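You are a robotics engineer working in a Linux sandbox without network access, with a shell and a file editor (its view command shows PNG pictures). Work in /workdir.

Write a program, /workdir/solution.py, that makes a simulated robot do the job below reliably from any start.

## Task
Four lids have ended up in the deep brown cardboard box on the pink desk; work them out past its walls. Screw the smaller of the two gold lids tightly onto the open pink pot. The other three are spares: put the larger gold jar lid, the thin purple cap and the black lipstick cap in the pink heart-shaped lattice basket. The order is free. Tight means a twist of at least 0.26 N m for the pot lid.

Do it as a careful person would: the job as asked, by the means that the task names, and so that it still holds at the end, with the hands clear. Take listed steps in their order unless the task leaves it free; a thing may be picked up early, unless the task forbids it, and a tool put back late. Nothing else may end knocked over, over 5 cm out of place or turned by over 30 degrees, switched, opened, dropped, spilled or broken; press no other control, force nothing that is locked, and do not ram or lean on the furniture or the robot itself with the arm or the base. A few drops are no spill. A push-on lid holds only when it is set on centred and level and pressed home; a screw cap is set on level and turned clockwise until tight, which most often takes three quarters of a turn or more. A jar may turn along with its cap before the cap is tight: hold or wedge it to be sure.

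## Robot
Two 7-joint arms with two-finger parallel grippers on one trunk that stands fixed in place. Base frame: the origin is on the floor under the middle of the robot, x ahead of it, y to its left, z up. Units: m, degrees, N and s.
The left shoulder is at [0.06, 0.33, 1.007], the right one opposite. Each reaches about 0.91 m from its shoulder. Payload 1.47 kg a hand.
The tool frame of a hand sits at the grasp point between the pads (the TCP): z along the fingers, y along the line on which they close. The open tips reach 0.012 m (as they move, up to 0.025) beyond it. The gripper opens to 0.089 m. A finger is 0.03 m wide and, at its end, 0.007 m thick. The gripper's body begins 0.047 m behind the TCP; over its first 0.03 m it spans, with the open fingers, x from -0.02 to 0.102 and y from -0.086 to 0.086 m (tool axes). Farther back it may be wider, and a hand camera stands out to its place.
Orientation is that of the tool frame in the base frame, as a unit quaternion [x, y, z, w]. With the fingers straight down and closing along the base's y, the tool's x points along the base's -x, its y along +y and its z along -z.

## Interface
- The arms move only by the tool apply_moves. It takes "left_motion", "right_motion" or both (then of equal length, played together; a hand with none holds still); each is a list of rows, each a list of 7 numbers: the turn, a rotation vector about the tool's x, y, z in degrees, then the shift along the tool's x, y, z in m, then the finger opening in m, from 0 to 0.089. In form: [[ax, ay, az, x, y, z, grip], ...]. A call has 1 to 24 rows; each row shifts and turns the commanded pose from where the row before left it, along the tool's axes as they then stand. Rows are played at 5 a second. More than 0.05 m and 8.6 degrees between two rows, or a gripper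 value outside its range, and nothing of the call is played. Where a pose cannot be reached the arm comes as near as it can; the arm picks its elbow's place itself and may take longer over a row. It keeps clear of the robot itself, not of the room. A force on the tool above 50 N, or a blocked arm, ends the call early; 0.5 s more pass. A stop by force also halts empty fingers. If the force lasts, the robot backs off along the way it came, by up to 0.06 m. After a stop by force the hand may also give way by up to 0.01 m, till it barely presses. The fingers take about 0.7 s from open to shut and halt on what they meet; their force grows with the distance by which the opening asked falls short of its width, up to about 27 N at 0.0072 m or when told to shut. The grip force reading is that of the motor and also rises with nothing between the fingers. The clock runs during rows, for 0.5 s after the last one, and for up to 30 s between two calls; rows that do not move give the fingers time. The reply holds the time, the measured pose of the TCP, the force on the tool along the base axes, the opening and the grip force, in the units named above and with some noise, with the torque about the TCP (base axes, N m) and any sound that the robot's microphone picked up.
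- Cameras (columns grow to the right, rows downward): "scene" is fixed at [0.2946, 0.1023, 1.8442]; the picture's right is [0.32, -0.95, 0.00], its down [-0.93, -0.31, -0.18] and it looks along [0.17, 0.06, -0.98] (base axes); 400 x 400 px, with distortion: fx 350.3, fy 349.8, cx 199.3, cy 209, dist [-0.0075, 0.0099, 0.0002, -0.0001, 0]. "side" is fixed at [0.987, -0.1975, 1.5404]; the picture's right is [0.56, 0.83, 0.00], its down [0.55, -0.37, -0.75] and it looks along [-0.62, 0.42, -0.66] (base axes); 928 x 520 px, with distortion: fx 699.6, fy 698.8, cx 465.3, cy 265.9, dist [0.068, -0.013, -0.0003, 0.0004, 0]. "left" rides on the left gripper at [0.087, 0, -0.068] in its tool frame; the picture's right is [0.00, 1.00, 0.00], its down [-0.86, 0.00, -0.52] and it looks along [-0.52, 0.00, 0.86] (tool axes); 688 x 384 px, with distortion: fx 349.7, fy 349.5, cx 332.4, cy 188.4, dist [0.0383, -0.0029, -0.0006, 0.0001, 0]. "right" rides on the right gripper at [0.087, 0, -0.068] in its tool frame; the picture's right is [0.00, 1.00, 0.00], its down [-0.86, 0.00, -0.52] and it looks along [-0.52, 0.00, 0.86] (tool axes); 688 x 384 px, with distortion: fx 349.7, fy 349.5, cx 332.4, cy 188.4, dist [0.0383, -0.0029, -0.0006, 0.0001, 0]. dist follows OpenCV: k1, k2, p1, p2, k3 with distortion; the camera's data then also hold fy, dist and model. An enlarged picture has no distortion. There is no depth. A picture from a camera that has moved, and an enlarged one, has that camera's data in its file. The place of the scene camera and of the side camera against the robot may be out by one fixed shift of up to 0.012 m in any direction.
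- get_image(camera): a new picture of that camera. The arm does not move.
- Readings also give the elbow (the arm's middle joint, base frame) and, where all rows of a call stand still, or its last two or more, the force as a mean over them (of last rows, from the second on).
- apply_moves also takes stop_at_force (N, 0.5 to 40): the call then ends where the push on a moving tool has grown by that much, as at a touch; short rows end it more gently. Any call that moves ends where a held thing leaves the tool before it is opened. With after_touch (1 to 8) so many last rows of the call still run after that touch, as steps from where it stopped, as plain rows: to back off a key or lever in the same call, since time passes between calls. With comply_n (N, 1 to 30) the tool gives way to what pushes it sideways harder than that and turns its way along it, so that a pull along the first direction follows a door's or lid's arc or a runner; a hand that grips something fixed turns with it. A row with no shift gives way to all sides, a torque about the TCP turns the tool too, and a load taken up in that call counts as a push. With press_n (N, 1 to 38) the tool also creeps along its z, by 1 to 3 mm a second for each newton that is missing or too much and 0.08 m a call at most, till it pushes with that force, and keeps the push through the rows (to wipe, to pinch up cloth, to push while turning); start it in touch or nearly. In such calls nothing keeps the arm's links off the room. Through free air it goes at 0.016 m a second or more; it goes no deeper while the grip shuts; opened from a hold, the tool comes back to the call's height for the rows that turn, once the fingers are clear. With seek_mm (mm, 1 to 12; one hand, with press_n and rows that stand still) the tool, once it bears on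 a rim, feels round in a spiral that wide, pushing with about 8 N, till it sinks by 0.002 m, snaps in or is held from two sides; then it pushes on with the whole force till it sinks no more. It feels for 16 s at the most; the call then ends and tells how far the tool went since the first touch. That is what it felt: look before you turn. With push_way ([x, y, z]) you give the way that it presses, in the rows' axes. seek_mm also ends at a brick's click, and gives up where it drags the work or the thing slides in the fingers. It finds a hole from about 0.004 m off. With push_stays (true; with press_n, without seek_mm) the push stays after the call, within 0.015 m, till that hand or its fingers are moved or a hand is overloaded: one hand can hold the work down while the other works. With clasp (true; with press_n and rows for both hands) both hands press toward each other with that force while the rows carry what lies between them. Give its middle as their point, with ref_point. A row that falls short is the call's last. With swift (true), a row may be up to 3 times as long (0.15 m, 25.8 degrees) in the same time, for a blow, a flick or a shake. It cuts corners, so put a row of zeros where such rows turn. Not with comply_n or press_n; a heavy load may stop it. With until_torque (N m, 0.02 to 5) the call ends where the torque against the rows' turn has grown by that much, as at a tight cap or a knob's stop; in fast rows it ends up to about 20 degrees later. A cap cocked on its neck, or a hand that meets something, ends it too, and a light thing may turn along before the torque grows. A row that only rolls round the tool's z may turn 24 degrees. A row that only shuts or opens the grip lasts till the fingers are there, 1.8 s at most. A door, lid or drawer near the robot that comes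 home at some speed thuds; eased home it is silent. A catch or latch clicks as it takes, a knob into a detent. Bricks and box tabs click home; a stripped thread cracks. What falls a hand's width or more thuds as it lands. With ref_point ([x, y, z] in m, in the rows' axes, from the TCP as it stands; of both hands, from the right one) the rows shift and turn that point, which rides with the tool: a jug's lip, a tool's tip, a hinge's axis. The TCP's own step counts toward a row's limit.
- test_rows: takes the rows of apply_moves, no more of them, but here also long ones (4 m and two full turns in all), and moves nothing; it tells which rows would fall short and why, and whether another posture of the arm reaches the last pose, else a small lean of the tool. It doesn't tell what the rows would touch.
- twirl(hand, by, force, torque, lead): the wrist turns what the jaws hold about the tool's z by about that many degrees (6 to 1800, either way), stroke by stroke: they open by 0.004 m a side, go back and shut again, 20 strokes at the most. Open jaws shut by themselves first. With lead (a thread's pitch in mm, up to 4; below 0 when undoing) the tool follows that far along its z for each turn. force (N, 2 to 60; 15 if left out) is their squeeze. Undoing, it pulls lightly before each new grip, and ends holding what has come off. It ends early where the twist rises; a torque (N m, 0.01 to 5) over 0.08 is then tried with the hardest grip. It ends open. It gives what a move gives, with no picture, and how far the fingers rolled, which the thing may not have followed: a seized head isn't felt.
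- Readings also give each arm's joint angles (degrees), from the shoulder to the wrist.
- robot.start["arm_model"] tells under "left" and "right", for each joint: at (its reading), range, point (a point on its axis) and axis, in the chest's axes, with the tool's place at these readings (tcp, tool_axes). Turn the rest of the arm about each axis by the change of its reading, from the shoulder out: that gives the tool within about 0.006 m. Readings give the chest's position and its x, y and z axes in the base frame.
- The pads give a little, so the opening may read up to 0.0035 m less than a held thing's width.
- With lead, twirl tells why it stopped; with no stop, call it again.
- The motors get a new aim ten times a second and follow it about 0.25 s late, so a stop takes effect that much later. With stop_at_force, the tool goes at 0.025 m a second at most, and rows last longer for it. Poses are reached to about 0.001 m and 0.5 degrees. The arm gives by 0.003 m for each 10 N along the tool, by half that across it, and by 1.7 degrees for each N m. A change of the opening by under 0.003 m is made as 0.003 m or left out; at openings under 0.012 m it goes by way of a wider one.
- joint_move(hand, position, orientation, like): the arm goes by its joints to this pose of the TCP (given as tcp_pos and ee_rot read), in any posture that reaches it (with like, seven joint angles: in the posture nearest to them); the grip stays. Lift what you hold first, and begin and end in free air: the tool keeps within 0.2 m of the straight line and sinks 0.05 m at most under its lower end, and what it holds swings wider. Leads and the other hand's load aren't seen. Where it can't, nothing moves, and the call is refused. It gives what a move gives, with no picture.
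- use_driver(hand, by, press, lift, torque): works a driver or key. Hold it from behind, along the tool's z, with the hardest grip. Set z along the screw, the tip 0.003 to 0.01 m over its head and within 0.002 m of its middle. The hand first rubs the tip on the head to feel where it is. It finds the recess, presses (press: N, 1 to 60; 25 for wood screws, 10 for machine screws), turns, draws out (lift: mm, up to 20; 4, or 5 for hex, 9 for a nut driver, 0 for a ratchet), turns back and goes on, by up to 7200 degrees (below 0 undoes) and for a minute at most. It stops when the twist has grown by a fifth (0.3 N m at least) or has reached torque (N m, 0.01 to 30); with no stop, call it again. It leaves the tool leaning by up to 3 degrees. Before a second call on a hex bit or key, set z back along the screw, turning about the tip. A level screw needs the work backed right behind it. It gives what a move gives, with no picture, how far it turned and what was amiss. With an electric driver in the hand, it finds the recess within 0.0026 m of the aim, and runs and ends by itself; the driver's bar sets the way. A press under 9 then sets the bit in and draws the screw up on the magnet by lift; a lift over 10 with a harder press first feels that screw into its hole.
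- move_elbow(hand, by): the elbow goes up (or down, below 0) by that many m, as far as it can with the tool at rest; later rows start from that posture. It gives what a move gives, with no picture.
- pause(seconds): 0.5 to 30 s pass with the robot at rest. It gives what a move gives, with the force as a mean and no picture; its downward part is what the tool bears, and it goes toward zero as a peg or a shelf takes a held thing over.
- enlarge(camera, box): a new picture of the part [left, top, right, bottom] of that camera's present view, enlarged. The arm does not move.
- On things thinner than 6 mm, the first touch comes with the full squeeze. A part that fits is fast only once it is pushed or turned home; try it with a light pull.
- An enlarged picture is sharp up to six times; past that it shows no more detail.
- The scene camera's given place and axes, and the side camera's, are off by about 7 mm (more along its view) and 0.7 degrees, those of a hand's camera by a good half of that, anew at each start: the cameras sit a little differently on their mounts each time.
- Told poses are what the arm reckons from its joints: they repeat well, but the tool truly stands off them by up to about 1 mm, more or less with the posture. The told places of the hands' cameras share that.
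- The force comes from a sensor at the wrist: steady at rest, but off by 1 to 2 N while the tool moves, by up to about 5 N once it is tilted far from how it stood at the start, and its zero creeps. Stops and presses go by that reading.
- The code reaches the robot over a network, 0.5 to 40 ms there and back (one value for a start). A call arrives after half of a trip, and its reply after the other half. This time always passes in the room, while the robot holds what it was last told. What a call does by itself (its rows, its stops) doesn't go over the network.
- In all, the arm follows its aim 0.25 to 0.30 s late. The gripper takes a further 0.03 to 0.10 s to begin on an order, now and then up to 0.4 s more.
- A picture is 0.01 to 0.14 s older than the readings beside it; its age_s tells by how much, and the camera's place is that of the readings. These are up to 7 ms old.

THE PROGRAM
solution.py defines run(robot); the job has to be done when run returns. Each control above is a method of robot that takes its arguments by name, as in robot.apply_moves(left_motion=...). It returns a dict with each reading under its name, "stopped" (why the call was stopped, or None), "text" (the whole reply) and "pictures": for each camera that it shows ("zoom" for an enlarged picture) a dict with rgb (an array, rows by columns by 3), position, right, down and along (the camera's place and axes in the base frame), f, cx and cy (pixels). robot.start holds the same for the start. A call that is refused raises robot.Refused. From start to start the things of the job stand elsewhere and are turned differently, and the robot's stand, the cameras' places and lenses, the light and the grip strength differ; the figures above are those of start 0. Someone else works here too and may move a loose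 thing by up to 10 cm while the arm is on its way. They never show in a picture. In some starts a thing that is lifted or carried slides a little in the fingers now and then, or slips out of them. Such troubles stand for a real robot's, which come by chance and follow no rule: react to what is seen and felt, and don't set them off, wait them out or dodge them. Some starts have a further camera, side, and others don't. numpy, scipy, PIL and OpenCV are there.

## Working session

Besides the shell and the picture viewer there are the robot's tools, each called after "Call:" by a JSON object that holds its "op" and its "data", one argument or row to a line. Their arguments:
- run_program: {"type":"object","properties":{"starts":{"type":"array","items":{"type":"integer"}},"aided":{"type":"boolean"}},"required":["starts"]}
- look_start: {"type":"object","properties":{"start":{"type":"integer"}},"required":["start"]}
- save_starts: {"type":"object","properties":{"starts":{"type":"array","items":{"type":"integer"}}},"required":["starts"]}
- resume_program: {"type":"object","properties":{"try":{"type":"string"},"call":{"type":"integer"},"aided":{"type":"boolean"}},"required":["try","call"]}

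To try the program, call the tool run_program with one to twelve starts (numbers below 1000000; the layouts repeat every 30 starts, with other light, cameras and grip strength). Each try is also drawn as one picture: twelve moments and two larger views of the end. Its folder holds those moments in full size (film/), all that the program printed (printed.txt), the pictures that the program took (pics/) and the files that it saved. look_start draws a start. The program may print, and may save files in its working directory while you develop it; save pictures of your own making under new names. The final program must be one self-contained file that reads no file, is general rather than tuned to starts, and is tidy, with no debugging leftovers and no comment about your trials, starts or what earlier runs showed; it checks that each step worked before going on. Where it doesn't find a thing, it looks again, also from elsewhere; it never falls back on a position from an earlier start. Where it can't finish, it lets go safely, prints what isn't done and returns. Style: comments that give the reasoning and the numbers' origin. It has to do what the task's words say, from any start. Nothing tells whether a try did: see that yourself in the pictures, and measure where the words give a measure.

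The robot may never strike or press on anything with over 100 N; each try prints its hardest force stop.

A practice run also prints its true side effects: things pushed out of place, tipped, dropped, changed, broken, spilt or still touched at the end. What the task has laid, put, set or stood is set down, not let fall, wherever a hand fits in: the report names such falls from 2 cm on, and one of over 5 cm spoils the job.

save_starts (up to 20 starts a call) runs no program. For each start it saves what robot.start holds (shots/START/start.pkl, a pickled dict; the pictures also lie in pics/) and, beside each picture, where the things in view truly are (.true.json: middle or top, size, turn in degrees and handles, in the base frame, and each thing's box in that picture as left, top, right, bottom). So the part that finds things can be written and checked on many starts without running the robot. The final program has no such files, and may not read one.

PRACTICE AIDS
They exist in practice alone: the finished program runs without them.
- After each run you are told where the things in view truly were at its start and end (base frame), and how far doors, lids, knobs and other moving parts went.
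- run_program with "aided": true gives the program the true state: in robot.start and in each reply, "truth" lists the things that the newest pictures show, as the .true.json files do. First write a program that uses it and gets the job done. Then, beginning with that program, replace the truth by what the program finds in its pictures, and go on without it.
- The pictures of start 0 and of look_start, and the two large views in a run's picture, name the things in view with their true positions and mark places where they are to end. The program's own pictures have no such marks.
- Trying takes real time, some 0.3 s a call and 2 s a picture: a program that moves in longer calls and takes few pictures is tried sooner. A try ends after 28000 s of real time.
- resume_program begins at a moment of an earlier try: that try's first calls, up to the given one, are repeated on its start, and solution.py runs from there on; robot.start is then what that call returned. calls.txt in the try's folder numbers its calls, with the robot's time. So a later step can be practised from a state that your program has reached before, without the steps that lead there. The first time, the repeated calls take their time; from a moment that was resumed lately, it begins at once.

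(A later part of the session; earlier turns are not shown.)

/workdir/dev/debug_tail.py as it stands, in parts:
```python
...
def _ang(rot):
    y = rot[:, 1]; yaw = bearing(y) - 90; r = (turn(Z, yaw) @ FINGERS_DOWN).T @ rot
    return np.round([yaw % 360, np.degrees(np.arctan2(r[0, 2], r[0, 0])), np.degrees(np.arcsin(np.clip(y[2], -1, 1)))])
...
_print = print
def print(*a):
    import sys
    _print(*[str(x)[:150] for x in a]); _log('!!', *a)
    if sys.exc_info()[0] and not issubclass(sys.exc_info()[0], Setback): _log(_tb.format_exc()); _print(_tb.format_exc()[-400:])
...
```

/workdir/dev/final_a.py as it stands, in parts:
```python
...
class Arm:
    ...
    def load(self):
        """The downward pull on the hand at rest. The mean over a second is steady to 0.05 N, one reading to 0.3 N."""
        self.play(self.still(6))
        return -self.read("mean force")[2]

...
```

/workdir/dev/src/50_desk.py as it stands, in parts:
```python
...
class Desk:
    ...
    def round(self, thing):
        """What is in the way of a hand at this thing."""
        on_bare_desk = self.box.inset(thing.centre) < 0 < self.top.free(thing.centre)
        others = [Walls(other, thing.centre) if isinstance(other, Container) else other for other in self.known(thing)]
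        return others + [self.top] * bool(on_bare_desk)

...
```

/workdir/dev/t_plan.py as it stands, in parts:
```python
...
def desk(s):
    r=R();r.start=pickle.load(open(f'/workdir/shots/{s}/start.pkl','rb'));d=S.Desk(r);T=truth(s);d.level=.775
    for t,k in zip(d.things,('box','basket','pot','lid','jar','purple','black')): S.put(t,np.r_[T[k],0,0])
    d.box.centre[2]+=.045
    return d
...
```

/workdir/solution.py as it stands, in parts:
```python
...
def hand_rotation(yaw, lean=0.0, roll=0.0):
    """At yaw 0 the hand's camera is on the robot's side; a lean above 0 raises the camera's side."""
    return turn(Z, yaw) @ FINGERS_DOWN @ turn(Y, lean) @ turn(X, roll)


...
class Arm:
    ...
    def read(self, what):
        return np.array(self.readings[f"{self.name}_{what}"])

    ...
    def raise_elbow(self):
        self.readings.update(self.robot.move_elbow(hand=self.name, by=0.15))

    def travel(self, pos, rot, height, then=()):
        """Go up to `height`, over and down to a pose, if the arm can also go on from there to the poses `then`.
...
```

```bash
cd /workdir; sed -n 250,345p runs/044_start100/calls.txt | cut -c1-220; cat /tmp/res2.py; cat dev/debug_tail.py
```

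```text
250 460.3 s apply_moves
251 462.1 s apply_moves
252 463.5 s apply_moves
253 464.9 s apply_moves
254 467.1 s apply_moves
255 468.4 s apply_moves
256 474.8 s apply_moves
257 476.6 s apply_moves
258 478.2 s apply_moves
259 479.6 s apply_moves
260 482.6 s test_rows
261 485.2 s apply_moves
262 485.2 s get_image
263 487.1 s apply_moves
264 488.5 s apply_moves
265 492.3 s apply_moves
266 494.5 s apply_moves
267 495.9 s apply_moves
268 497.2 s apply_moves
269 497.3 s test_rows
270 501.3 s apply_moves
271 502.4 s move_elbow
272 502.4 s test_rows
273 504.0 s apply_moves
274 504.9 s move_elbow
275 506.1 s apply_moves
276 507.9 s apply_moves
277 509.1 s apply_moves
278 510.9 s apply_moves
279 512.1 s apply_moves
280 513.3 s apply_moves
281 514.5 s apply_moves
282 515.8 s apply_moves
283 517.2 s apply_moves
284 519.0 s apply_moves
285 520.7 s apply_moves
286 522.9 s apply_moves
287 524.3 s apply_moves
288 525.9 s apply_moves
289 527.2 s apply_moves
290 528.4 s move_elbow
291 528.4 s test_rows
292 528.5 s test_rows
293 531.4 s apply_moves
294 531.5 s get_image
295 532.4 s move_elbow
296 532.5 s test_rows
297 536.1 s test_rows
298 539.0 s apply_moves
299 539.1 s get_image
300 541.0 s apply_moves
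301 542.4 s apply_moves
302 546.2 s apply_moves
303 548.4 s apply_moves
304 549.7 s apply_moves
305 551.1 s apply_moves
306 552.0 s move_elbow
307 552.1 s test_rows
308 553.7 s apply_moves
309 555.0 s move_elbow
310 555.0 s test_rows
311 556.6 s apply_moves
312 557.5 s move_elbow
313 558.7 s apply_moves
314 560.5 s apply_moves
315 561.7 s apply_moves
316 563.5 s apply_moves
317 564.6 s apply_moves
318 565.8 s apply_moves
319 567.0 s apply_moves
320 568.4 s apply_moves
321 569.8 s apply_moves
322 571.6 s apply_moves
323 573.3 s apply_moves
324 575.4 s apply_moves
325 576.8 s apply_moves
326 578.4 s apply_moves
327 580.2 s apply_moves
328 581.4 s move_elbow
329 581.4 s test_rows
330 581.4 s test_rows
331 584.4 s apply_moves
332 584.5 s get_image
333 585.4 s move_elbow
334 585.5 s test_rows
335 589.5 s test_rows
336 592.5 s apply_moves
337 592.5 s get_image
338 594.4 s apply_moves
339 595.8 s apply_moves
340 599.5 s apply_moves
341 601.9 s apply_moves
342 603.3 s apply_moves
343 604.7 s apply_moves
344 605.6 s move_elbow
345 605.6 s test_rows

_full0 = _run
def _run(robot):
    import pickle
    _log('start keys', list(robot.start), list(robot.start.get('pictures', {})))
    if 'arm_model' not in robot.start:
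        robot.start['arm_model'] = _ARM
    robot.start['pictures'] = {c: robot.get_image(camera=c)['pictures'][c] for c in ('scene', 'left', 'right')}
    job = Job(robot); job.attempt('survey', job.begin)
    job.desk.jar_lid.slipped = True
    for t in (job.desk.jar_lid, *job.desk.caps): job.attempt(t.name, lambda: job.stow(t))
    lid, arm = job.desk.jar_lid, job.desk.basket_arm
    job.desk.locate(arm, lid)
    for _ in range(3):
        if lid.tilted:
            job.attempt('flatten', lambda: job.slide(arm, lid, (0, 0, 0))); job.desk.locate(arm, lid)
_ARM = {'left': {'at': [64.69, -26.44, -24.25, 105.29, -10.6, 98.9, -138.91], 'range': [[-175.0, 175.0], [-116.0, 118.0], [-175.0, 175.0], [-3.0, 181.0], [-175.0, 175.0], [-95.0, 178.0], [-175.0, 175.0]], 'point': [[0.06, 0.33, 0.0], [0.06, 0.33, 0.0], [0.0042, 0.448, 0.2623], [0.042, 0.4184, 0.2837], [0.2977, 0.2149, 0.4121], [0.2977, 0.2149, 0.4121], [0.355, 0.1648, 0.3152]], 'axis': [[0.0, 0.0, -1.0], [0.904, 0.4275, 0.0], [0.1904, -0.4026, -0.8954], [0.667, 0.7222, -0.1829], [-0.745, 0.6487, -0.1555], [0.6568, 0.7541, -0.0013], [0.0002, 0.0015, 1.0]], 'slides': [False, False, False, False, False, False, False], 'tcp': [0.355, 0.1646, 0.1654], 'tool_axes': [[-1.0, -0.0005, 0.0002], [-0.0005, 1.0, -0.0015], [-0.0002, -0.0015, -1.0]]}, 'right': {'at': [-67.52, -35.57, 47.9, 114.37, 25.62, 91.17, 154.96], 'range': [[-175.0, 175.0], [-116.0, 118.0], [-175.0, 175.0], [-3.0, 181.0], [-175.0, 175.0], [-95.0, 178.0], [-175.0, 175.0]], 'point': [[0.06, -0.33, 0.0], [0.06, -0.33, 0.0], [-0.0052, -0.1725, 0.2383], [0.0418, -0.1841, 0.2588], [0.365, -0.2978, 0.3354], [0.365, -0.2978, 0.3354], [0.4339, -0.3298, 0.2384]], 'axis': [[0.0, 0.0, 1.0], [0.924, 0.3824, 0.0], [-0.2225, 0.5375, 0.8134], [0.3887, 0.814, -0.4317], [0.9063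, -0.4223, 0.0197], [0.4224, 0.9064, 0.0006], [-0.0004, 0.0009, -1.0]], 'slides': [False, False, False, False, False, False, False], 'tcp': [0.4338, -0.3297, 0.0886], 'tool_axes': [[-1.0, -0.0009, 0.0004], [-0.0009, 1.0, 0.0009], [-0.0004, 0.0009, -1.0]]}}


# ======== development logging only
import time as _time, traceback as _tb, pickle as _pickle
np.set_printoptions(suppress=True, linewidth=220, precision=4)
_LOG = []; _TRUTH = {}; _STATE = {}
_NAMES = {'pot': 'rose balm pot', 'purple cap': 'marker cap', 'basket': 'lattice basket', 'box': 'open mailing box'}
def _log(*a):
    with open('log.txt', 'a') as f: f.write(' '.join(map(str, a)) + '\n')
def _ang(rot):
    y = rot[:, 1]; yaw = bearing(y) - 90; r = (turn(Z, yaw) @ FINGERS_DOWN).T @ rot
    return np.round([yaw % 360, np.degrees(np.arctan2(r[0, 2], r[0, 0])), np.degrees(np.arcsin(np.clip(y[2], -1, 1)))])
def _true(thing):
    t = _TRUTH.get(_NAMES.get(thing.name, thing.name))
    return None if t is None else (np.array(t.get('centre', t.get('top'))), t.get('tilt'), t.get('yaw'))
class _Proxy:
    def __init__(s, r): s._r = r; s.start = r.start; s.Refused = r.Refused; s.n = 0
    def __getattr__(s, name):
        f = getattr(s._r, name)
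        def call(**k):
            s.n += 1
            try: r = f(**k)
            except s.Refused as e: _log(f'  #{s.n} {name} REFUSED {e}'); raise
            if name == 'get_image':
                _TRUTH.clear(); _TRUTH.update({t['name']: t for t in r.get('truth', [])}); _log(f'  #{s.n} image', k['camera'])
            elif name == 'test_rows':
                for h in ('left', 'right'):
                    if r.get(h + ' hand would fall short'): _log(f'  #{s.n} test {h}', str(r[h + ' hand would fall short'])[:160])
            else:
                h = k.get('hand') or ('left' if 'left_motion' in k else 'right')
                o = {a: (np.round(b, 2) if a == 'push_way' else b) for a, b in k.items() if 'motion' not in a and a != 'hand'}
                snd = [l for l in r['text'].split('\n') if 'sound' in l or 'heard' in l]
                held = ''
                for a in _STATE['job'].desk.arms:
                    t = a.hold and {t['name']: t for t in r.get('truth', [])}.get(_NAMES.get(a.hold.thing.name, a.hold.thing.name))
                    if t and a.name == h:
                        rot = Rotation.from_quat(r[h + '_ee_rot']).as_matrix()
                        held = f"H{np.round(((np.array(t['centre']) - r[h + '_tcp_pos']) @ rot - a.hold.offset) * 1000, 1)}/{t['tilt']}/{np.degrees(np.arccos(min(1, abs((rot @ a.hold.axes)[2, 2])))):.0f}"
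                _log(f"  #{s.n} t{r['time']} {name[:5]} {h[0]} n{len(k.get(h + '_motion', []))} {o or ''} p{r[h + '_tcp_pos']} a{_ang(Rotation.from_quat(r[h + '_ee_rot']).as_matrix())} F{r[h + '_wrist_force']} T{r[h + '_wrist_torque']} w{r[h + '_gripper_width']} g{r[h + '_gripper_force']} J7 {r[h + '_joint angles'][6]} e{np.round(r[h + '_elbow'], 2)}", held, ('STOP ' + r['stopped'][:130]) if r['stopped'] else '', snd or '')
            return r
        return call
def _wrap(owner, name, after):
    f = owner[name] if isinstance(owner, dict) else getattr(owner, name)
    def g(*a, **k):
        if after is None: _log('>', name, *[getattr(x, 'name', '') for x in a]); return f(*a, **k)
        r = f(*a, **k); after(r, *a, **k); return r
    if isinstance(owner, dict): owner[name] = g
    else: setattr(owner, name, g)
def _spot(r, pictures, thing, *a):
    pose, score = r; t = _true(thing)
    _log('   see', thing.name, None if pose is None else np.round(pose, 4), f'score {score:.2f}', '' if t is None or pose is None else f'ERR {np.round((pose[:3] - t[0]) * 1000, 1)} tilt {t[1]} yaw {t[2]}')
for _n in ('spot_cylinder', 'spot_again', 'spot_basket', 'spot_box', 'refit_box'): _wrap(globals(), _n, _spot)
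def _plan(name):
    def after(r, *a, **k):
        for p in (r if isinstance(r, tuple) else [r]):
            if isinstance(p, Plan): _log('   ', name, p.pos, _ang(p.rot), f'room {p.room:.4f} w{p.width}', [(q.pos, _ang(q.rot)) for q in p.way] if isinstance(p.way, list) else p.way)
            elif p is not None and np.ndim(p) == 1: _log('   ', name, p)
    return after
for _n in [n for n in list(globals()) if n.startswith('plan_')]: _wrap(globals(), _n, _plan(_n))
_wrap(globals(), 'mounting_errors', lambda r, *a: _log('   mount', *r))
_wrap(Desk, 'felt', lambda r, s, t, c: _log(f'   level {c:+.4f} -> {s.level:.4f}'))
_wrap(Job, 'twist', lambda r, s, *a: _log(f'   TWIST {s.twisted:.3f}'))
_wrap(Arm, 'load', lambda r, a: _log(f'   LOAD {r:.2f}'))
_wrap(Desk, 'survey', lambda r, s: _log(f'   level {s.level:.4f}', s.box.centre))
for _n in [n for n, f in vars(Job).items() if callable(f) and n not in ('__init__', 'go', 'withdraw', 'attempt', 'feel_down')]: _wrap(Job, _n, None)
_wrap(Desk, 'locate', None)
_init = Job.__init__
def _job_init(s, robot): _init(s, robot); _STATE['job'] = s; _STATE['robot'] = robot
Job.__init__ = _job_init
def _dump(r, arm, at_held=False):
    d = _STATE['job'].desk; h = arm.hold
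    with open('looks.pkl', 'ab') as f:
        _pickle.dump(dict(n=_STATE['robot'].n, arm=arm.name, pos=arm.pos, rot=arm.rot, width=float(arm.read('gripper_width')), mount=arm.mount, cast=arm.cast,
                          at_held=at_held, hold=h and (h.thing.name, h.offset, h.axes, h.width), truth=dict(_TRUTH), level=d.level, lid_on_pot=d.lid_on_pot,
                          things={t.name: (t.centre, t.axes) for t in d.things}), f)
_wrap(Arm, 'look', _dump)
_print = print
def print(*a):
    import sys
    _print(*[str(x)[:150] for x in a]); _log('!!', *a)
    if sys.exc_info()[0] and not issubclass(sys.exc_info()[0], Setback): _log(_tb.format_exc()); _print(_tb.format_exc()[-400:])
_run = run
def run(robot):
    p = _Proxy(robot); t0 = _time.process_time()
    try: _run(p)
    except Exception: _log(_tb.format_exc()); _print(_tb.format_exc()[-700:])
    _log('cpu', round(_time.process_time() - t0))
```

View /workdir/runs/044_start100/film.png

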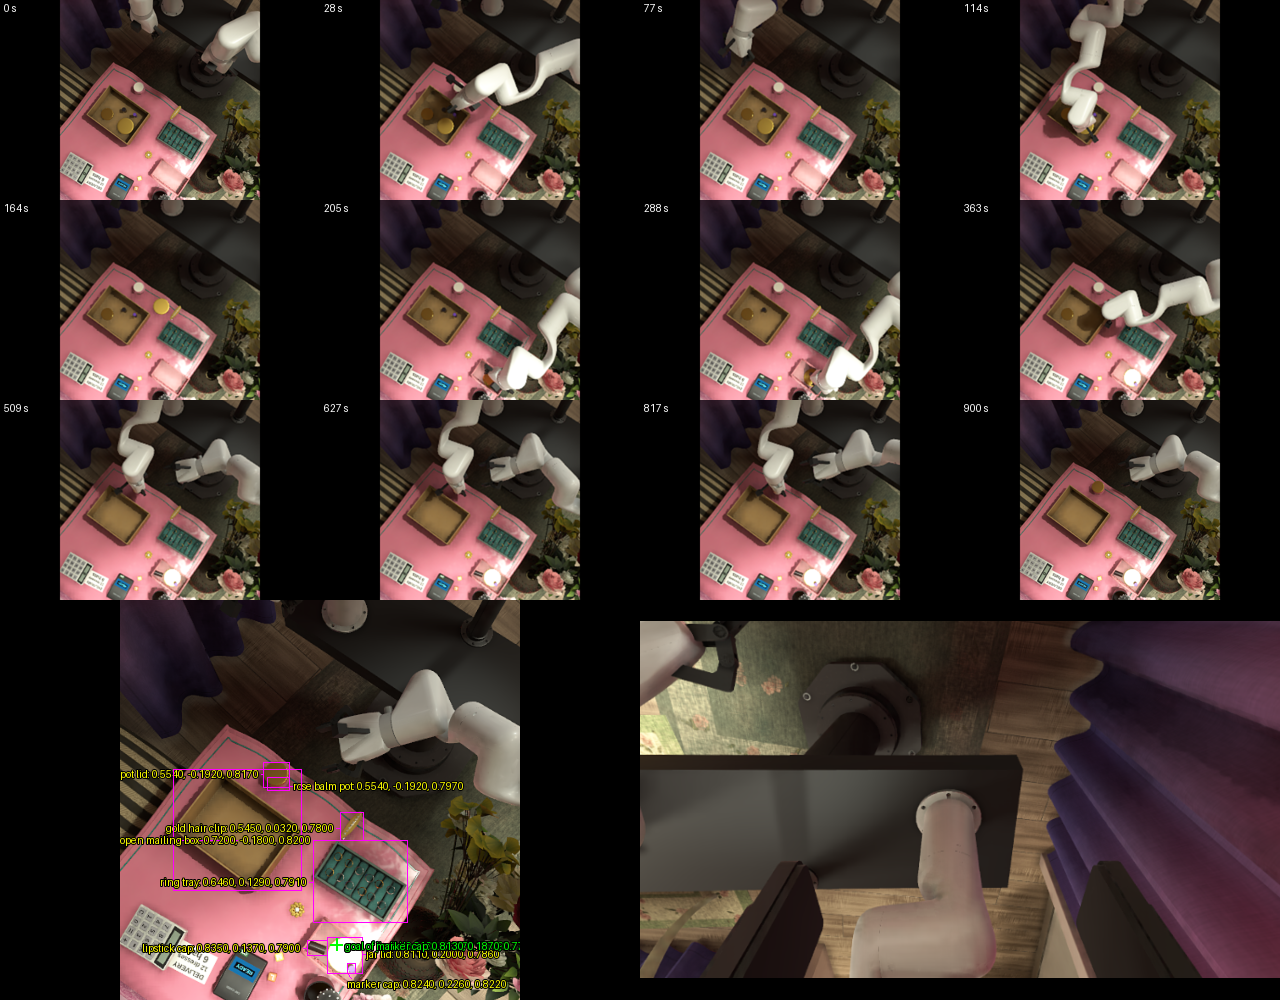

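```bash
cd /workdir; ls runs/044_start100/film; for r in 040_start130 034_start70; do echo == $r; awk '/> tighten/{f=1} f' runs/$r/log.txt | cut -c1-260 | head -34; done
```

```text
00_0s.png
01_28s.png
02_77s.png
03_114s.png
04_164s.png
05_205s.png
06_288s.png
07_363s.png
08_509s.png
09_627s.png
10_817s.png
11_900s.png
== 040_start130
> tighten 
> hover  right pot lid 
    plan_tightening [ 0.5535 -0.1883  0.8334] [190.   0.   0.] room 0.0056 w0.0 [(array([ 0.5713, -0.209 ,  0.8515]), array([187., -17., -23.])), (array([ 0.5496, -0.1873,  0.8152]), array([135.,  62.,   0.]))]
  #263 t475.5 apply r n14  p[0.5529, -0.1881, 0.9144] a[190.   0.   0.] F[0.2, 0.4, 0.2] T[-0.06, 0.02, 0.01] w0.0888 g0.0 J7 4.1 e[ 0.16 -0.29  1.28]   
  #264 image right
   see pot lid [  0.5549  -0.1903   0.8189 155.6287   0.    ] score 0.95 ERR [ 0.9 -1.3  1.9] tilt 0 yaw 104.0
  #265 t477.3 apply r n6  p[0.553, -0.1879, 0.9148] a[190.   0.   0.] F[0.5, 0.4, 0.2] T[-0.05, 0.06, 0.01] w0.0888 g0.1 J7 4.1 e[ 0.16 -0.29  1.28]   
   LOAD -0.16
> grip_lid  right 
  #266 t478.7 apply r n3  p[0.553, -0.188, 0.9148] a[190.   0.   0.] F[0.4, 0.4, 0.2] T[-0.06, 0.03, 0.0] w0.074 g0.1 J7 4.1 e[ 0.16 -0.29  1.28]   
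  #267 t482.4 apply r n5 {'stop_at_force': 3.0} p[0.5551, -0.1902, 0.8454] a[190.   0.   0.] F[0.1, 0.5, 0.2] T[-0.06, 0.01, 0.0] w0.074 g0.1 J7 2.1 e[ 0.19 -0.28  1.27]   
  #268 t484.8 apply r n9 {'stop_at_force': 3.0} p[0.5555, -0.1906, 0.834] a[190.   0.  -0.] F[0.1, 0.0, 0.6] T[0.0, 0.0, 0.0] w0.074 g0.1 J7 0.8 e[ 0.19 -0.27  1.27]   
> take  right pot lid 
  #269 t486.2 apply r n3  p[0.5556, -0.1904, 0.8345] a[190.   0.  -0.] F[-0.4, -0.3, 2.7] T[0.03, 0.03, 0.0] w0.0608 g28.4 J7 0.7 e[ 0.19 -0.27  1.27]   
> stand_by  left 
  #270 t487.6 apply l n3  p[0.3398, 0.3299, 1.1962] a[180.  -0.  -0.] F[-0.2, 0.5, 0.0] T[-0.08, -0.03, 0.0] w0.0728 g0.0 J7 11.7 e[-0.04  0.4   1.28]   
  #272 t491.0 apply l n14  p[0.46, -0.0933, 1.0051] a[135.  62.   0.] F[-0.2, 1.2, 0.6] T[-0.03, 0.04, -0.09] w0.0728 g0.0 J7 -3.2 e[0.11 0.27 1.29]   
  #273 t491.8 move_ l n0 {'by': 0.15} p[0.46, -0.0932, 1.0049] a[135.  62.   0.] F[-0.2, 1.2, 0.5] T[-0.04, 0.04, -0.09] w0.0728 g0.1 J7 -3.1 e[0.11 0.27 1.29]   
  #275 t493.4 apply l n5  p[0.4567, -0.0943, 0.8855] a[135.  62.   0.] F[-0.2, 1.1, 0.3] T[-0.05, 0.01, -0.07] w0.0728 g0.0 J7 1.8 e[0.17 0.2  1.25]   
  #276 t494.3 move_ l n0 {'by': 0.15} p[0.4566, -0.0942, 0.8858] a[135.  62.   0.] F[-0.2, 1.2, 0.4] T[-0.05, 0.02, -0.07] w0.0728 g0.1 J7 1.8 e[0.17 0.2  1.25]   
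  #277 t495.5 apply r n3  p[0.5546, -0.1906, 0.8443] a[190.  -0.   0.] F[0.4, 0.1, -1.2] T[0.0, 0.03, 0.0] w0.0608 g27.7 J7 1.6 e[ 0.19 -0.27  1.27] H[-0.8  0.1  1.7]/1/1  
  #278 t497.2 apply r n6  p[0.5546, -0.1906, 0.8448] a[190.  -0.   0.] F[0.4, 0.3, -1.2] T[-0.03, 0.04, 0.01] w0.0608 g27.8 J7 1.7 e[ 0.19 -0.27  1.27] H[-0.8  0.1  2.2]/1/1  
   LOAD 1.25
  #279 t498.4 apply r n3  p[0.5547, -0.1896, 0.8634] a[190.   0.   0.] F[0.2, 0.1, -1.3] T[0.0, 0.01, 0.01] w0.0608 g27.7 J7 2.3 e[ 0.18 -0.28  1.27] H[-0.   0.2  1.8]/1/1  
  #280 t500.2 apply r n6  p[0.571, -0.209, 0.8515] a[187. -17. -23.] F[0.1, -0.2, -1.6] T[0.02, -0.02, -0.01] w0.0608 g28.2 J7 -18.3 e[ 0.26 -0.3   1.23] H[0.  0.4 0.8]/28/28  
> hold_pot  left 
  #281 t502.1 apply l n6  p[0.5249, -0.1622, 0.8338] a[135.  62.  -0.] F[-0.2, 1.0, 0.6] T[-0.02, 0.04, -0.06] w0.0728 g0.0 J7 1.9 e[0.21 0.14 1.18]   
  #282 t504.7 apply l n4 {'stop_at_force': 4.0} p[0.5496, -0.1875, 0.8154] a[135.  62.  -0.] F[-0.1, 1.2, 0.5] T[-0.05, 0.04, -0.1] w0.0728 g0.0 J7 2.1 e[0.23 0.13 1.15]   
  #283 t506.2 apply l n3  p[0.5492, -0.1878, 0.8155] a[135.  62.   0.] F[-0.8, 0.9, 0.4] T[-0.05, 0.03, -0.11] w0.0584 g27.2 J7 2.4 e[0.23 0.13 1.15]   
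> twist  right 
> regrip  right 
  #284 t507.6 apply r n3  p[0.5711, -0.2089, 0.8515] a[187. -17. -23.] F[0.5, 0.4, 0.0] T[-0.05, 0.04, 0.04] w0.068 g0.1 J7 -18.3 e[ 0.26 -0.3   1.23]   
  #285 t508.8 apply r n3  p[0.5713, -0.2089, 0.8515] a[187. -17. -23.] F[0.4, 0.2, -0.2] T[-0.02, 0.03, 0.03] w0.068 g0.0 J7 -18.0 e[ 0.26 -0.3   1.23]   
  #286 t510.2 apply r n3  p[0.5715, -0.2089, 0.8512] a[187. -17. -23.] F[-0.2, 1.4, 1.5] T[-0.01, 0.03, 0.02] w0.0608 g27.4 J7 -18.1 e[ 0.26 -0.3   1.23]   
== 034_start70
> tighten 
> hover  right pot lid 
    plan_tightening [ 0.5534 -0.1897  0.8334] [159.   0.   0.] room 0.0120 w0.0 [(array([ 0.5466, -0.2103,  0.8515]), array([156., -26., -12.])), (array([ 0.5255, -0.1879,  0.8152]), array([133.,  62.,  -0.]))]
  #259 t469.7 apply r n10  p[0.5533, -0.1901, 0.9144] a[159.   0.   0.] F[0.0, 0.0, 0.3] T[-0.01, 0.01, 0.0] w0.0889 g0.1 J7 36.0 e[ 0.16 -0.3   1.28]   
  #260 image right
   see pot lid [  0.5531  -0.1903   0.8189 159.2958   0.    ] score 0.61 ERR [-0.9 -1.3  1.9] tilt 0 yaw 177.0
   see pot lid None score 0.00 
   see pot lid [ 0.5531 -0.1903  0.8189  0.      0.    ] score 0.77 ERR [-0.9 -1.3  1.9] tilt 0 yaw 177.0
  #261 t471.6 apply r n6  p[0.5535, -0.1899, 0.9146] a[159.   0.   0.] F[0.0, 0.2, 0.1] T[-0.04, 0.01, 0.0] w0.0889 g0.0 J7 36.0 e[ 0.16 -0.3   1.28]   
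   LOAD -0.04
> grip_lid  right 
  #262 t473.0 apply r n3  p[0.5535, -0.1899, 0.9146] a[159.   0.   0.] F[-0.2, 0.4, 0.1] T[-0.07, -0.01, 0.0] w0.0741 g0.1 J7 36.0 e[ 0.16 -0.3   1.28]   
  #263 t476.7 apply r n5 {'stop_at_force': 3.0} p[0.5527, -0.1899, 0.8459] a[159.   0.   0.] F[0.4, -0.2, 0.2] T[0.02, 0.09, 0.0] w0.0741 g0.0 J7 35.5 e[ 0.19 -0.29  1.27]   
  #264 t479.1 apply r n9 {'stop_at_force': 3.0} p[0.5536, -0.1905, 0.8324] a[159.   0.   0.] F[0.2, 0.3, 0.1] T[-0.05, 0.04, 0.01] w0.0741 g0.0 J7 35.3 e[ 0.19 -0.28  1.27]   
> take  right pot lid 
  #265 t480.7 apply r n3  p[0.5534, -0.1906, 0.8327] a[158.   0.  -0.] F[0.2, -0.2, 0.3] T[0.01, 0.04, 0.0] w0.0608 g27.9 J7 35.3 e[ 0.19 -0.29  1.27]   
> stand_by  left 
  #266 t482.1 apply l n3  p[0.3394, 0.3306, 1.1965] a[180.  -0.   0.] F[0.1, 0.4, 0.0] T[-0.06, 0.01, 0.0] w0.0729 g0.1 J7 10.1 e[-0.04  0.39  1.28]   
  #268 t485.3 apply l n13  p[0.4593, -0.092, 1.0048] a[133.  62.  -0.] F[0.0, 0.0, -0.3] T[-0.02, -0.02, -0.04] w0.0729 g0.0 J7 9.7 e[0.1  0.27 1.3 ]   
  #269 t486.2 move_ l n0 {'by': 0.15} p[0.4597, -0.0915, 1.0048] a[133.  62.  -0.] F[0.0, 0.3, -0.3] T[-0.04, -0.02, -0.07] w0.0729 g0.1 J7 9.8 e[0.1  0.27 1.3 ]   
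  #271 t487.8 apply l n5  p[0.4343, -0.0916, 0.8856] a[133.  62.   0.] F[0.0, 0.6, -0.3] T[-0.05, -0.02, -0.08] w0.0729 g0.0 J7 17.8 e[0.12 0.17 1.25]   
  #272 t488.9 move_ l n0 {'by': 0.15} p[0.4343, -0.0914, 0.886] a[133.  62.   0.] F[0.2, 0.4, -0.2] T[-0.04, 0.01, -0.1] w0.0729 g0.1 J7 10.4 e[0.14 0.18 1.25]   
  #273 t490.1 apply r n3  p[0.5531, -0.1903, 0.8453] a[159.  -0.   0.] F[0.2, 0.3, -1.4] T[-0.04, 0.04, 0.01] w0.0608 g27.8 J7 35.3 e[ 0.19 -0.29  1.27] H[ 0.2 -0.2  1.5]/1/0  
  #274 t491.9 apply r n6  p[0.5531, -0.1903, 0.8452] a[159.  -0.   0.] F[0.0, 0.2, -1.2] T[-0.04, 0.02, 0.01] w0.0608 g27.5 J7 35.3 e[ 0.19 -0.29  1.27] H[ 0.2 -0.2  1.4]/1/0  
   LOAD 1.20
  #275 t493.1 apply r n3  p[0.5536, -0.19, 0.8637] a[159.  -0.   0.] F[0.2, 0.1, -1.2] T[-0.03, 0.04, 0.01] w0.0608 g27.9 J7 35.5 e[ 0.18 -0.29  1.28] H[ 0.4 -1.1  1.9]/1/0  
  #276 t494.9 apply r n6  p[0.5462, -0.2098, 0.8515] a[156. -25. -11.] F[-0.1, 0.2, -1.1] T[-0.06, -0.02, 0.0] w0.0608 g27.5 J7 14.5 e[ 0.24 -0.31  1.25] H[-0.1 -0.5  1.7]/28/28  
> hold_pot  left 
  #277 t496.7 apply l n6  p[0.5013, -0.1627, 0.8339] a[133.  62.   0.] F[0.0, 0.4, -0.3] T[-0.05, -0.01, -0.08] w0.0729 g0.2 J7 14.6 e[0.19 0.13 1.18]   
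  #278 t499.3 apply l n4 {'stop_at_force': 4.0} p[0.526, -0.1875, 0.8157] a[133.  62.  -0.] F[0.1, 0.7, -0.4] T[-0.08, -0.02, -0.11] w0.0729 g0.1 J7 14.7 e[0.2  0.11 1.16]   
  #279 t500.7 apply l n3  p[0.5257, -0.1876, 0.8158] a[133.  62.  -0.] F[-0.3, 0.8, -0.3] T[-0.08, 0.0, -0.11] w0.0593 g27.4 J7 14.7 e[0.2  0.11 1.16]   
> twist  right 
> regrip  right 
  #280 t502.1 apply r n3  p[0.5463, -0.2098, 0.8515] a[156. -25. -11.] F[-0.3, 0.1, 0.2] T[-0.03, -0.04, -0.01] w0.0679 g0.1 J7 14.5 e[ 0.24 -0.31  1.25]   
```

View /workdir/runs/044_start100/film/08_509s.png

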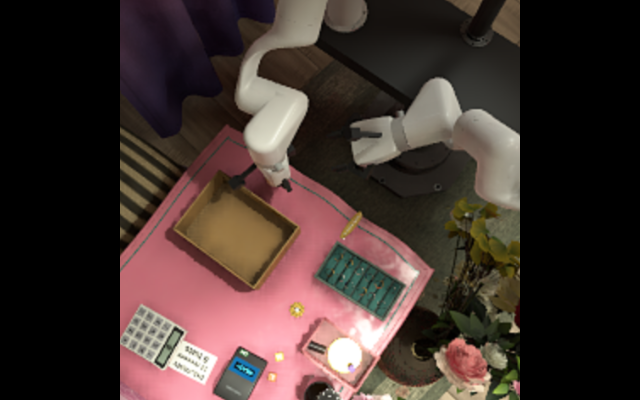

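```bash
cd /workdir; ls runs/040_start130/film runs/034_start70/film; ls runs/044_start100/pics | tail -30; python3 - <<'E'
from PIL import Image
import glob
fs=['runs/044_start100/film/08_509s.png','runs/044_start100/film/09_627s.png','runs/044_start100/film/10_817s.png']+sorted(glob.glob('runs/040_start130/film/*'))[-3:-1]
ims=[Image.open(f).convert('RGB') for f in fs]
print([i.size for i in ims],fs)
W=sum(i.width for i in ims[:3]);H=2*ims[0].height
o=Image.new('RGB',(W,H))
for k,i in enumerate(ims): o.paste(i,((k%3)*ims[0].width,(k//3)*ims[0].height))
o.save('dev/m.png')
E
```

```text
runs/034_start70/film:
00_0s.png
01_31s.png
02_67s.png
03_96s.png
04_127s.png
05_160s.png
06_191s.png
07_238s.png
08_302s.png
09_383s.png
10_477s.png
11_558s.png

runs/040_start130/film:
00_0s.png
01_26s.png
02_48s.png
03_78s.png
04_110s.png
05_140s.png
06_186s.png
07_236s.png
08_296s.png
09_370s.png
10_464s.png
11_551s.png
301_right.json
301_right.png
334_right.json
334_right.png
340_right.json
340_right.png
374_right.json
374_right.png
379_right.json
379_right.png
414_right.json
414_right.png
419_right.json
419_right.png
453_right.json
453_right.png
459_right.json
459_right.png
493_right.json
493_right.png
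498_right.json
498_right.png
532_right.json
532_right.png
537_right.json
537_right.png
571_right.json
571_right.png
576_right.json
576_right.png
[(640, 400), (640, 400), (640, 400), (640, 400), (640, 400)] ['runs/044_start100/film/08_509s.png', 'runs/044_start100/film/09_627s.png', 'runs/044_start100/film/10_817s.png', 'runs/040_start130/film/09_370s.png', 'runs/040_start130/film/10_464s.png']
```

View /workdir/dev/m.png

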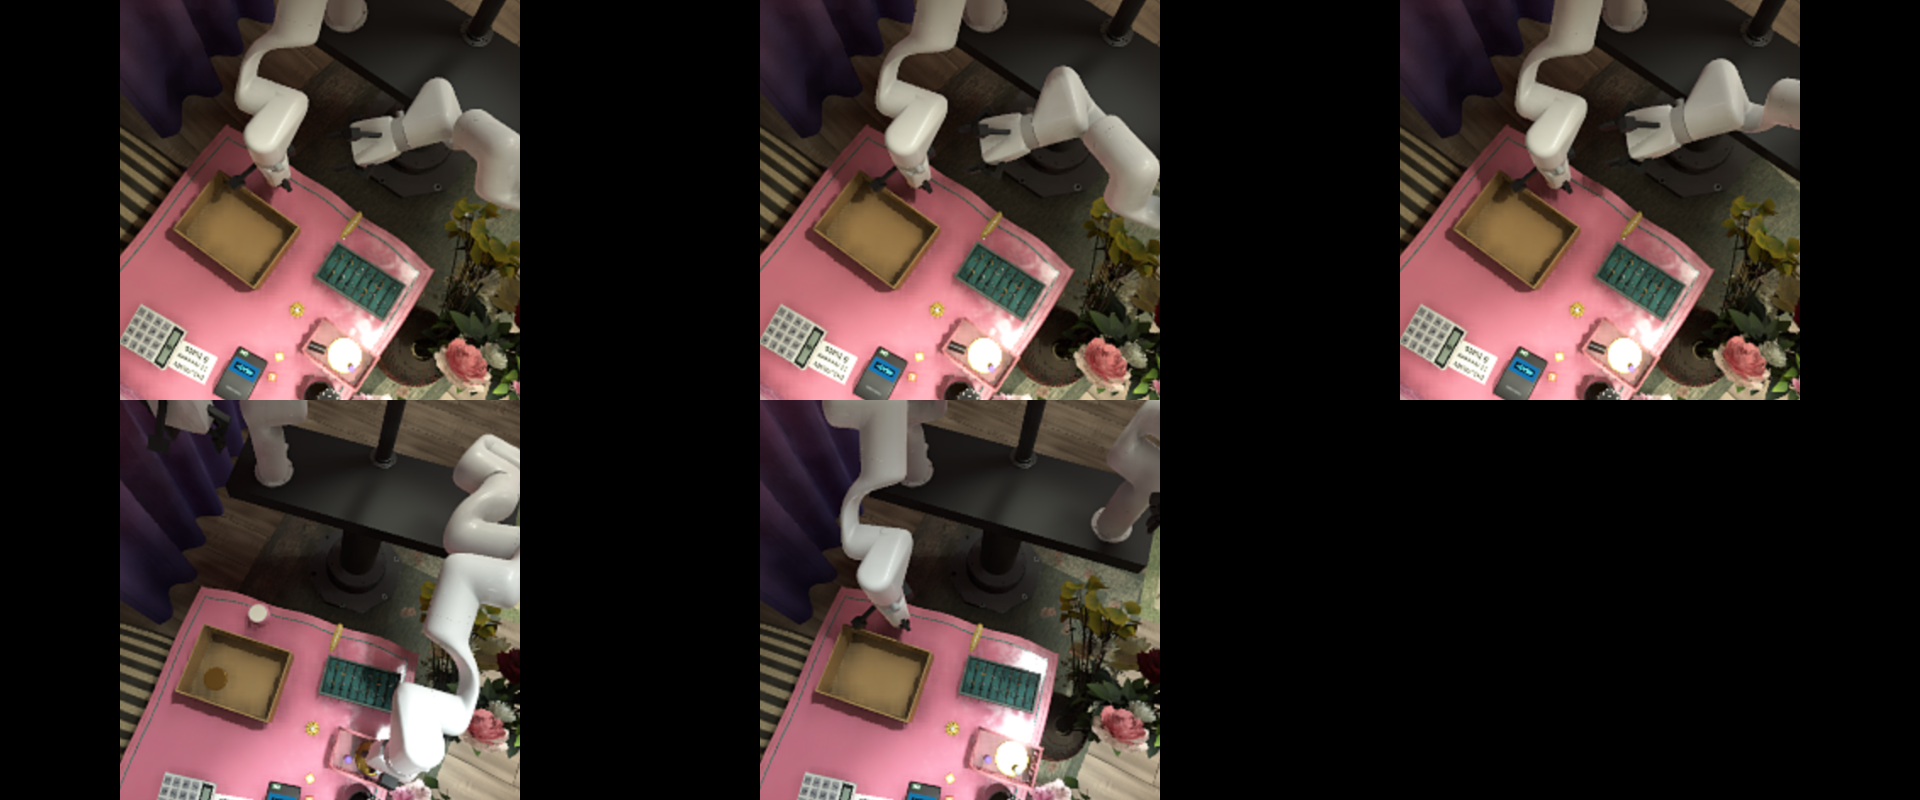

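```bash
cd /workdir; cat dev/build.py; python3 - <<'E'
s=open('/tmp/res2.py').read()
arm=s[s.index('_ARM ='):]
open('/tmp/res3.py','w').write('''
def _run(robot):
    if 'arm_model' not in robot.start:
        robot.start['arm_model'] = _ARM
    rd = dict(robot.start)
    class D: pass
    job = D(); job.desk = D(); job.desk.arms = []; _STATE['job'] = job; _STATE['robot'] = robot
    a = Arm(robot, rd, 'left'); a.grip = 0.073
    def show(w): _print(w, rd['left_joint angles'], rd['left_elbow'], rd['left_tcp_pos'], _ang(a.rot), rd.get('stopped'))
    _print('right', rd['right_joint angles'])
    show('start')
    hp, hr = np.array([0.5496, -0.1873, 0.8152]), hand_rotation(135, 62)
    pos = hp - 0.15 * hr[:, 2]
    ahead = np.array([max(pos[0], 0.46), pos[1], 1.005])
    for p in (ahead, pos):
        a.travel(p, hr, 1.005); show('travel')
        a.raise_elbow(); show('elbow')
'''+arm)
E
python3 dev/build.py /tmp/res3.py; tail -c 600 solution.py; grep -n "^def _run\|^_run = \|^def run" solution.py
```

```text
import glob,sys
txt='\n\n'.join(open(f).read() for f in sorted(glob.glob('/workdir/dev/src/*.py')))
if 'final' not in sys.argv: txt+=open('/workdir/dev/debug_tail.py').read()
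for a in sys.argv[1:]:
    if a.endswith('.py'): txt+=open(a).read()
compile(txt,'solution.py','exec');open('/workdir/solution.py','w').write(txt);print(txt.count('\n'),'lines')
2009 lines
-175.0, 175.0], [-95.0, 178.0], [-175.0, 175.0]], 'point': [[0.06, -0.33, 0.0], [0.06, -0.33, 0.0], [-0.0052, -0.1725, 0.2383], [0.0418, -0.1841, 0.2588], [0.365, -0.2978, 0.3354], [0.365, -0.2978, 0.3354], [0.4339, -0.3298, 0.2384]], 'axis': [[0.0, 0.0, 1.0], [0.924, 0.3824, 0.0], [-0.2225, 0.5375, 0.8134], [0.3887, 0.814, -0.4317], [0.9063, -0.4223, 0.0197], [0.4224, 0.9064, 0.0006], [-0.0004, 0.0009, -1.0]], 'slides': [False, False, False, False, False, False, False], 'tcp': [0.4338, -0.3297, 0.0886], 'tool_axes': [[-1.0, -0.0009, 0.0004], [-0.0009, 1.0, 0.0009], [-0.0004, 0.0009, -1.0]]}}
1891:def run(robot):
1986:_run = run
1987:def run(robot):
1993:def _run(robot):
```

Call:
{"op": "resume_program", "data": {
  "try": "044_start100",
  "call": 268
}}

```text
start 100: the program ran to its end; ended at 504 s after 6 calls; force stops 0; side effects: rose balm/cap is still touched; picture: runs/045_start100/film.png
truly, at the start (base frame, m): rose balm pot middle [0.552, -0.189, 0.797], turned 122.0 degrees; jar lid middle [0.745, -0.13, 0.786], turned -90.0 degrees; lattice basket top [0.813, 0.187, 0.779], turned -90.0 degrees; lipstick cap middle [0.685, -0.18, 0.8], turned -90.0 degrees; marker cap middle [0.675, -0.12, 0.808], turned -90.0 degrees; gold hair clip middle [0.545, 0.032, 0.78], turned -2.0 degrees; finger ring middle [0.627, 0.082, 0.798], turned -84.0 degrees; finger ring middle [0.629, 0.052, 0.798], turned -79.0 degrees; finger ring middle [0.627, 0.113, 0.798], turned -93.0 degrees
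truly, at the end (base frame, m): rose balm pot middle [0.553, -0.19, 0.797], turned 116.0 degrees; jar lid middle [0.811, 0.2, 0.786], turned 68.0 degrees; lattice basket top [0.813, 0.187, 0.779], turned -90.0 degrees; lipstick cap middle [0.835, 0.137, 0.79], turned 16.0 degrees; marker cap middle [0.824, 0.226, 0.822], turned 164.0 degrees; pot lid middle [0.553, -0.19, 0.817], turned 106.0 degrees; open mailing box middle [0.72, -0.18, 0.82], turned -90.0 degrees; gold hair clip middle [0.545, 0.032, 0.78], turned -2.0 degrees; finger ring middle [0.629, 0.052, 0.798], turned -79.0 degrees; finger ring middle [0.627, 0.082, 0.798], turned -84.0 degrees; finger ring middle [0.672, 0.057, 0.798], turned -82.0 degrees; finger ring middle [0.627, 0.113, 0.798], turned -93.0 degrees; finger ring middle [0.668, 0.084, 0.798], turned -81.0 degrees; finger ring middle [0.627, 0.144, 0.798], turned -94.0 degrees; ring tray middle [0.646, 0.129, 0.791], turned -87.0 degrees; finger ring middle [0.669, 0.114, 0.798], turned -80.0 degrees
truly, parts that move: card terminal ok key slides from 0 (shut) to 3 (open) mm: -0 at the start, -0 to -0 on the way, -0 at the end; calculator clear key slides from 0 (shut) to 3 (open) mm: -0 at the start, -0 to -0 on the way, -0 at the end; calculator one key slides from 0 (shut) to 3 (open) mm: -0 at the start, -0 to -0 on the way, -0 at the end; calculator four key slides from 0 (shut) to 3 (open) mm: -0 at the start, -0 to -0 on the way, -0 at the end; calculator seven key slides from 0 (shut) to 3 (open) mm: -0 at the start, -0 to -0 on the way, -0 at the end; calculator zero key slides from 0 (shut) to 3 (open) mm: -0 at the start, -0 to -0 on the way, -0 at the end; calculator two key slides from 0 (shut) to 3 (open) mm: -0 at the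 start, -0 to -0 on the way, -0 at the end; calculator five key slides from 0 (shut) to 3 (open) mm: -0 at the start, -0 to -0 on the way, -0 at the end
right [17.9, 18.1, -2.2, 116.9, 1.0, 45.0, 36.5]
start [0.3, -31.7, -0.1, 107.3, 0.1, 104.2, 0.5] [-0.0492, 0.3311, 1.284] [0.3397, 0.3291, 1.1972] [180.   0.   0.] None
travel [92.2, 6.0, -46.6, 141.9, -2.7, -28.0, 6.5] [0.0962, 0.2619, 1.295] [0.4598, -0.0933, 1.0049] [135.  62.  -0.] None
elbow [92.0, 5.9, -46.5, 142.0, -3.0, -28.0, 6.7] [0.0959, 0.263, 1.2949] [0.4595, -0.0932, 1.0049] [135.  62.  -0.] None
travel [79.6, 30.3, -36.3, 141.1, -8.2, -49.3, 21.8] [0.124, 0.154, 1.239] [0.4563, -0.0944, 0.8858] [135.  62.   0.] None
elbow [71.5, 27.7, -26.6, 141.4, -4.4, -48.8, 14.8] [0.139, 0.169, 1.245] [0.4564, -0.0941, 0.8862] [135.  62.   0.] None
```

```bash
cd /workdir; ls runs/044_start100/pics | head; ls runs/045_start100 runs/045_start100/film; python3 - <<'E'
import json,glob,numpy as np
f=sorted(glob.glob('runs/044_start100/pics/*scene.json'))
print(f)
c=json.load(open(f[0])); print(c)
def pr(p):
    d=np.array(p)-c['position']; z=d@c['along']; return np.round([120+c['cx']+c['f']*(d@c['right'])/z, c['cy']+c['f']*(d@c['down'])/z])
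for p in ([0.139,0.169,1.245],[0.4564,-0.0941,0.8862],[0.4343,-0.0914,0.886],[.06,.33,1.007],[.3,.5,.9],[.25,.45,1.0],[.3,.3,1.0]): print(p,pr(p))
E
sed -n 1,30p runs/044_start100/calls.txt | head -5; cat dev/t_plan.py
```

```text
000_left.json
000_left.png
000_right.json
000_right.png
000_scene.json
000_scene.png
000_side.json
000_side.png
008_right.json
008_right.png
runs/045_start100:
calls.txt
film
film.png
log.txt
printed.txt
solution.py

runs/045_start100/film:
00_0s.png
01_28s.png
02_48s.png
03_84s.png
04_121s.png
05_147s.png
06_184s.png
07_217s.png
08_272s.png
09_344s.png
10_409s.png
11_504s.png
['runs/044_start100/pics/000_scene.json']
{'position': [0.7616, 0.1042, 2.1528], 'right': [-0.5856, 0.8106, 0.0], 'down': [0.7982, 0.5767, -0.174], 'along': [-0.141, -0.1019, -0.9847], 'f': 550.8, 'cx': 199.3, 'cy': 209.0, 'fy': 550.0, 'dist': [-0.0075, 0.0099, 0.0002, -0.0001, 0], 'model': 'radial', 'age_s': 0.041}
[0.139, 0.169, 1.245] [555.  39.]
[0.4564, -0.0941, 0.8862] [327. 151.]
[0.4343, -0.0914, 0.886] [333. 145.]
[0.06, 0.33, 1.007] [591. 104.]
[0.3, 0.5, 0.9] [578. 243.]
[0.25, 0.45, 1.0] [592. 205.]
[0.3, 0.3, 1.0] [520. 183.]
1 1.7 s test_rows
2 7.1 s apply_moves
3 8.7 s move_elbow
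4 8.7 s test_rows
5 14.1 s apply_moves
import sys,time;sys.path.insert(0,'/workdir/dev')
from data import *
S=src();np.set_printoptions(precision=3,suppress=True,linewidth=200)
class R: pass
def ang(rot):
    y=rot[:,1];yaw=S.bearing(y)-90;r=(S.turn(S.Z,yaw)@S.FINGERS_DOWN).T@rot
    return np.round([yaw%360,np.degrees(np.arctan2(r[0,2],r[0,0])),np.degrees(np.arcsin(np.clip(y[2],-1,1)))])
def desk(s):
    r=R();r.start=pickle.load(open(f'/workdir/shots/{s}/start.pkl','rb'));d=S.Desk(r);T=truth(s);d.level=.775
    for t,k in zip(d.things,('box','basket','pot','lid','jar','purple','black')): S.put(t,np.r_[T[k],0,0])
    d.box.centre[2]+=.045
    return d
if __name__=='__main__':
  for s in range(30):
    d=desk(s);L,Rr=d.arms;pot=d.pot
    if not L.reaches(pot.centre+.12*S.Z): L,Rr=Rr,L
    t=time.time();p=S.plan_tightening(L,Rr,pot,S.at_height(pot.centre,pot.top+S.GRIP_HEIGHT),[d.box,d.basket])
    print(s,L.name[0],pot.centre[:2],ang(p.rot)[0],f'{p.room:.4f}',ang(p.way[0].rot),round(p.way[1].pos[0]-pot.centre[0],3),round(S.apart(p.way[1].pos-Rr.wrist_back*p.way[1].rot[:,2],Rr.shoulder),3),ang(p.way[1].rot)[0],round(time.time()-t,1))
```

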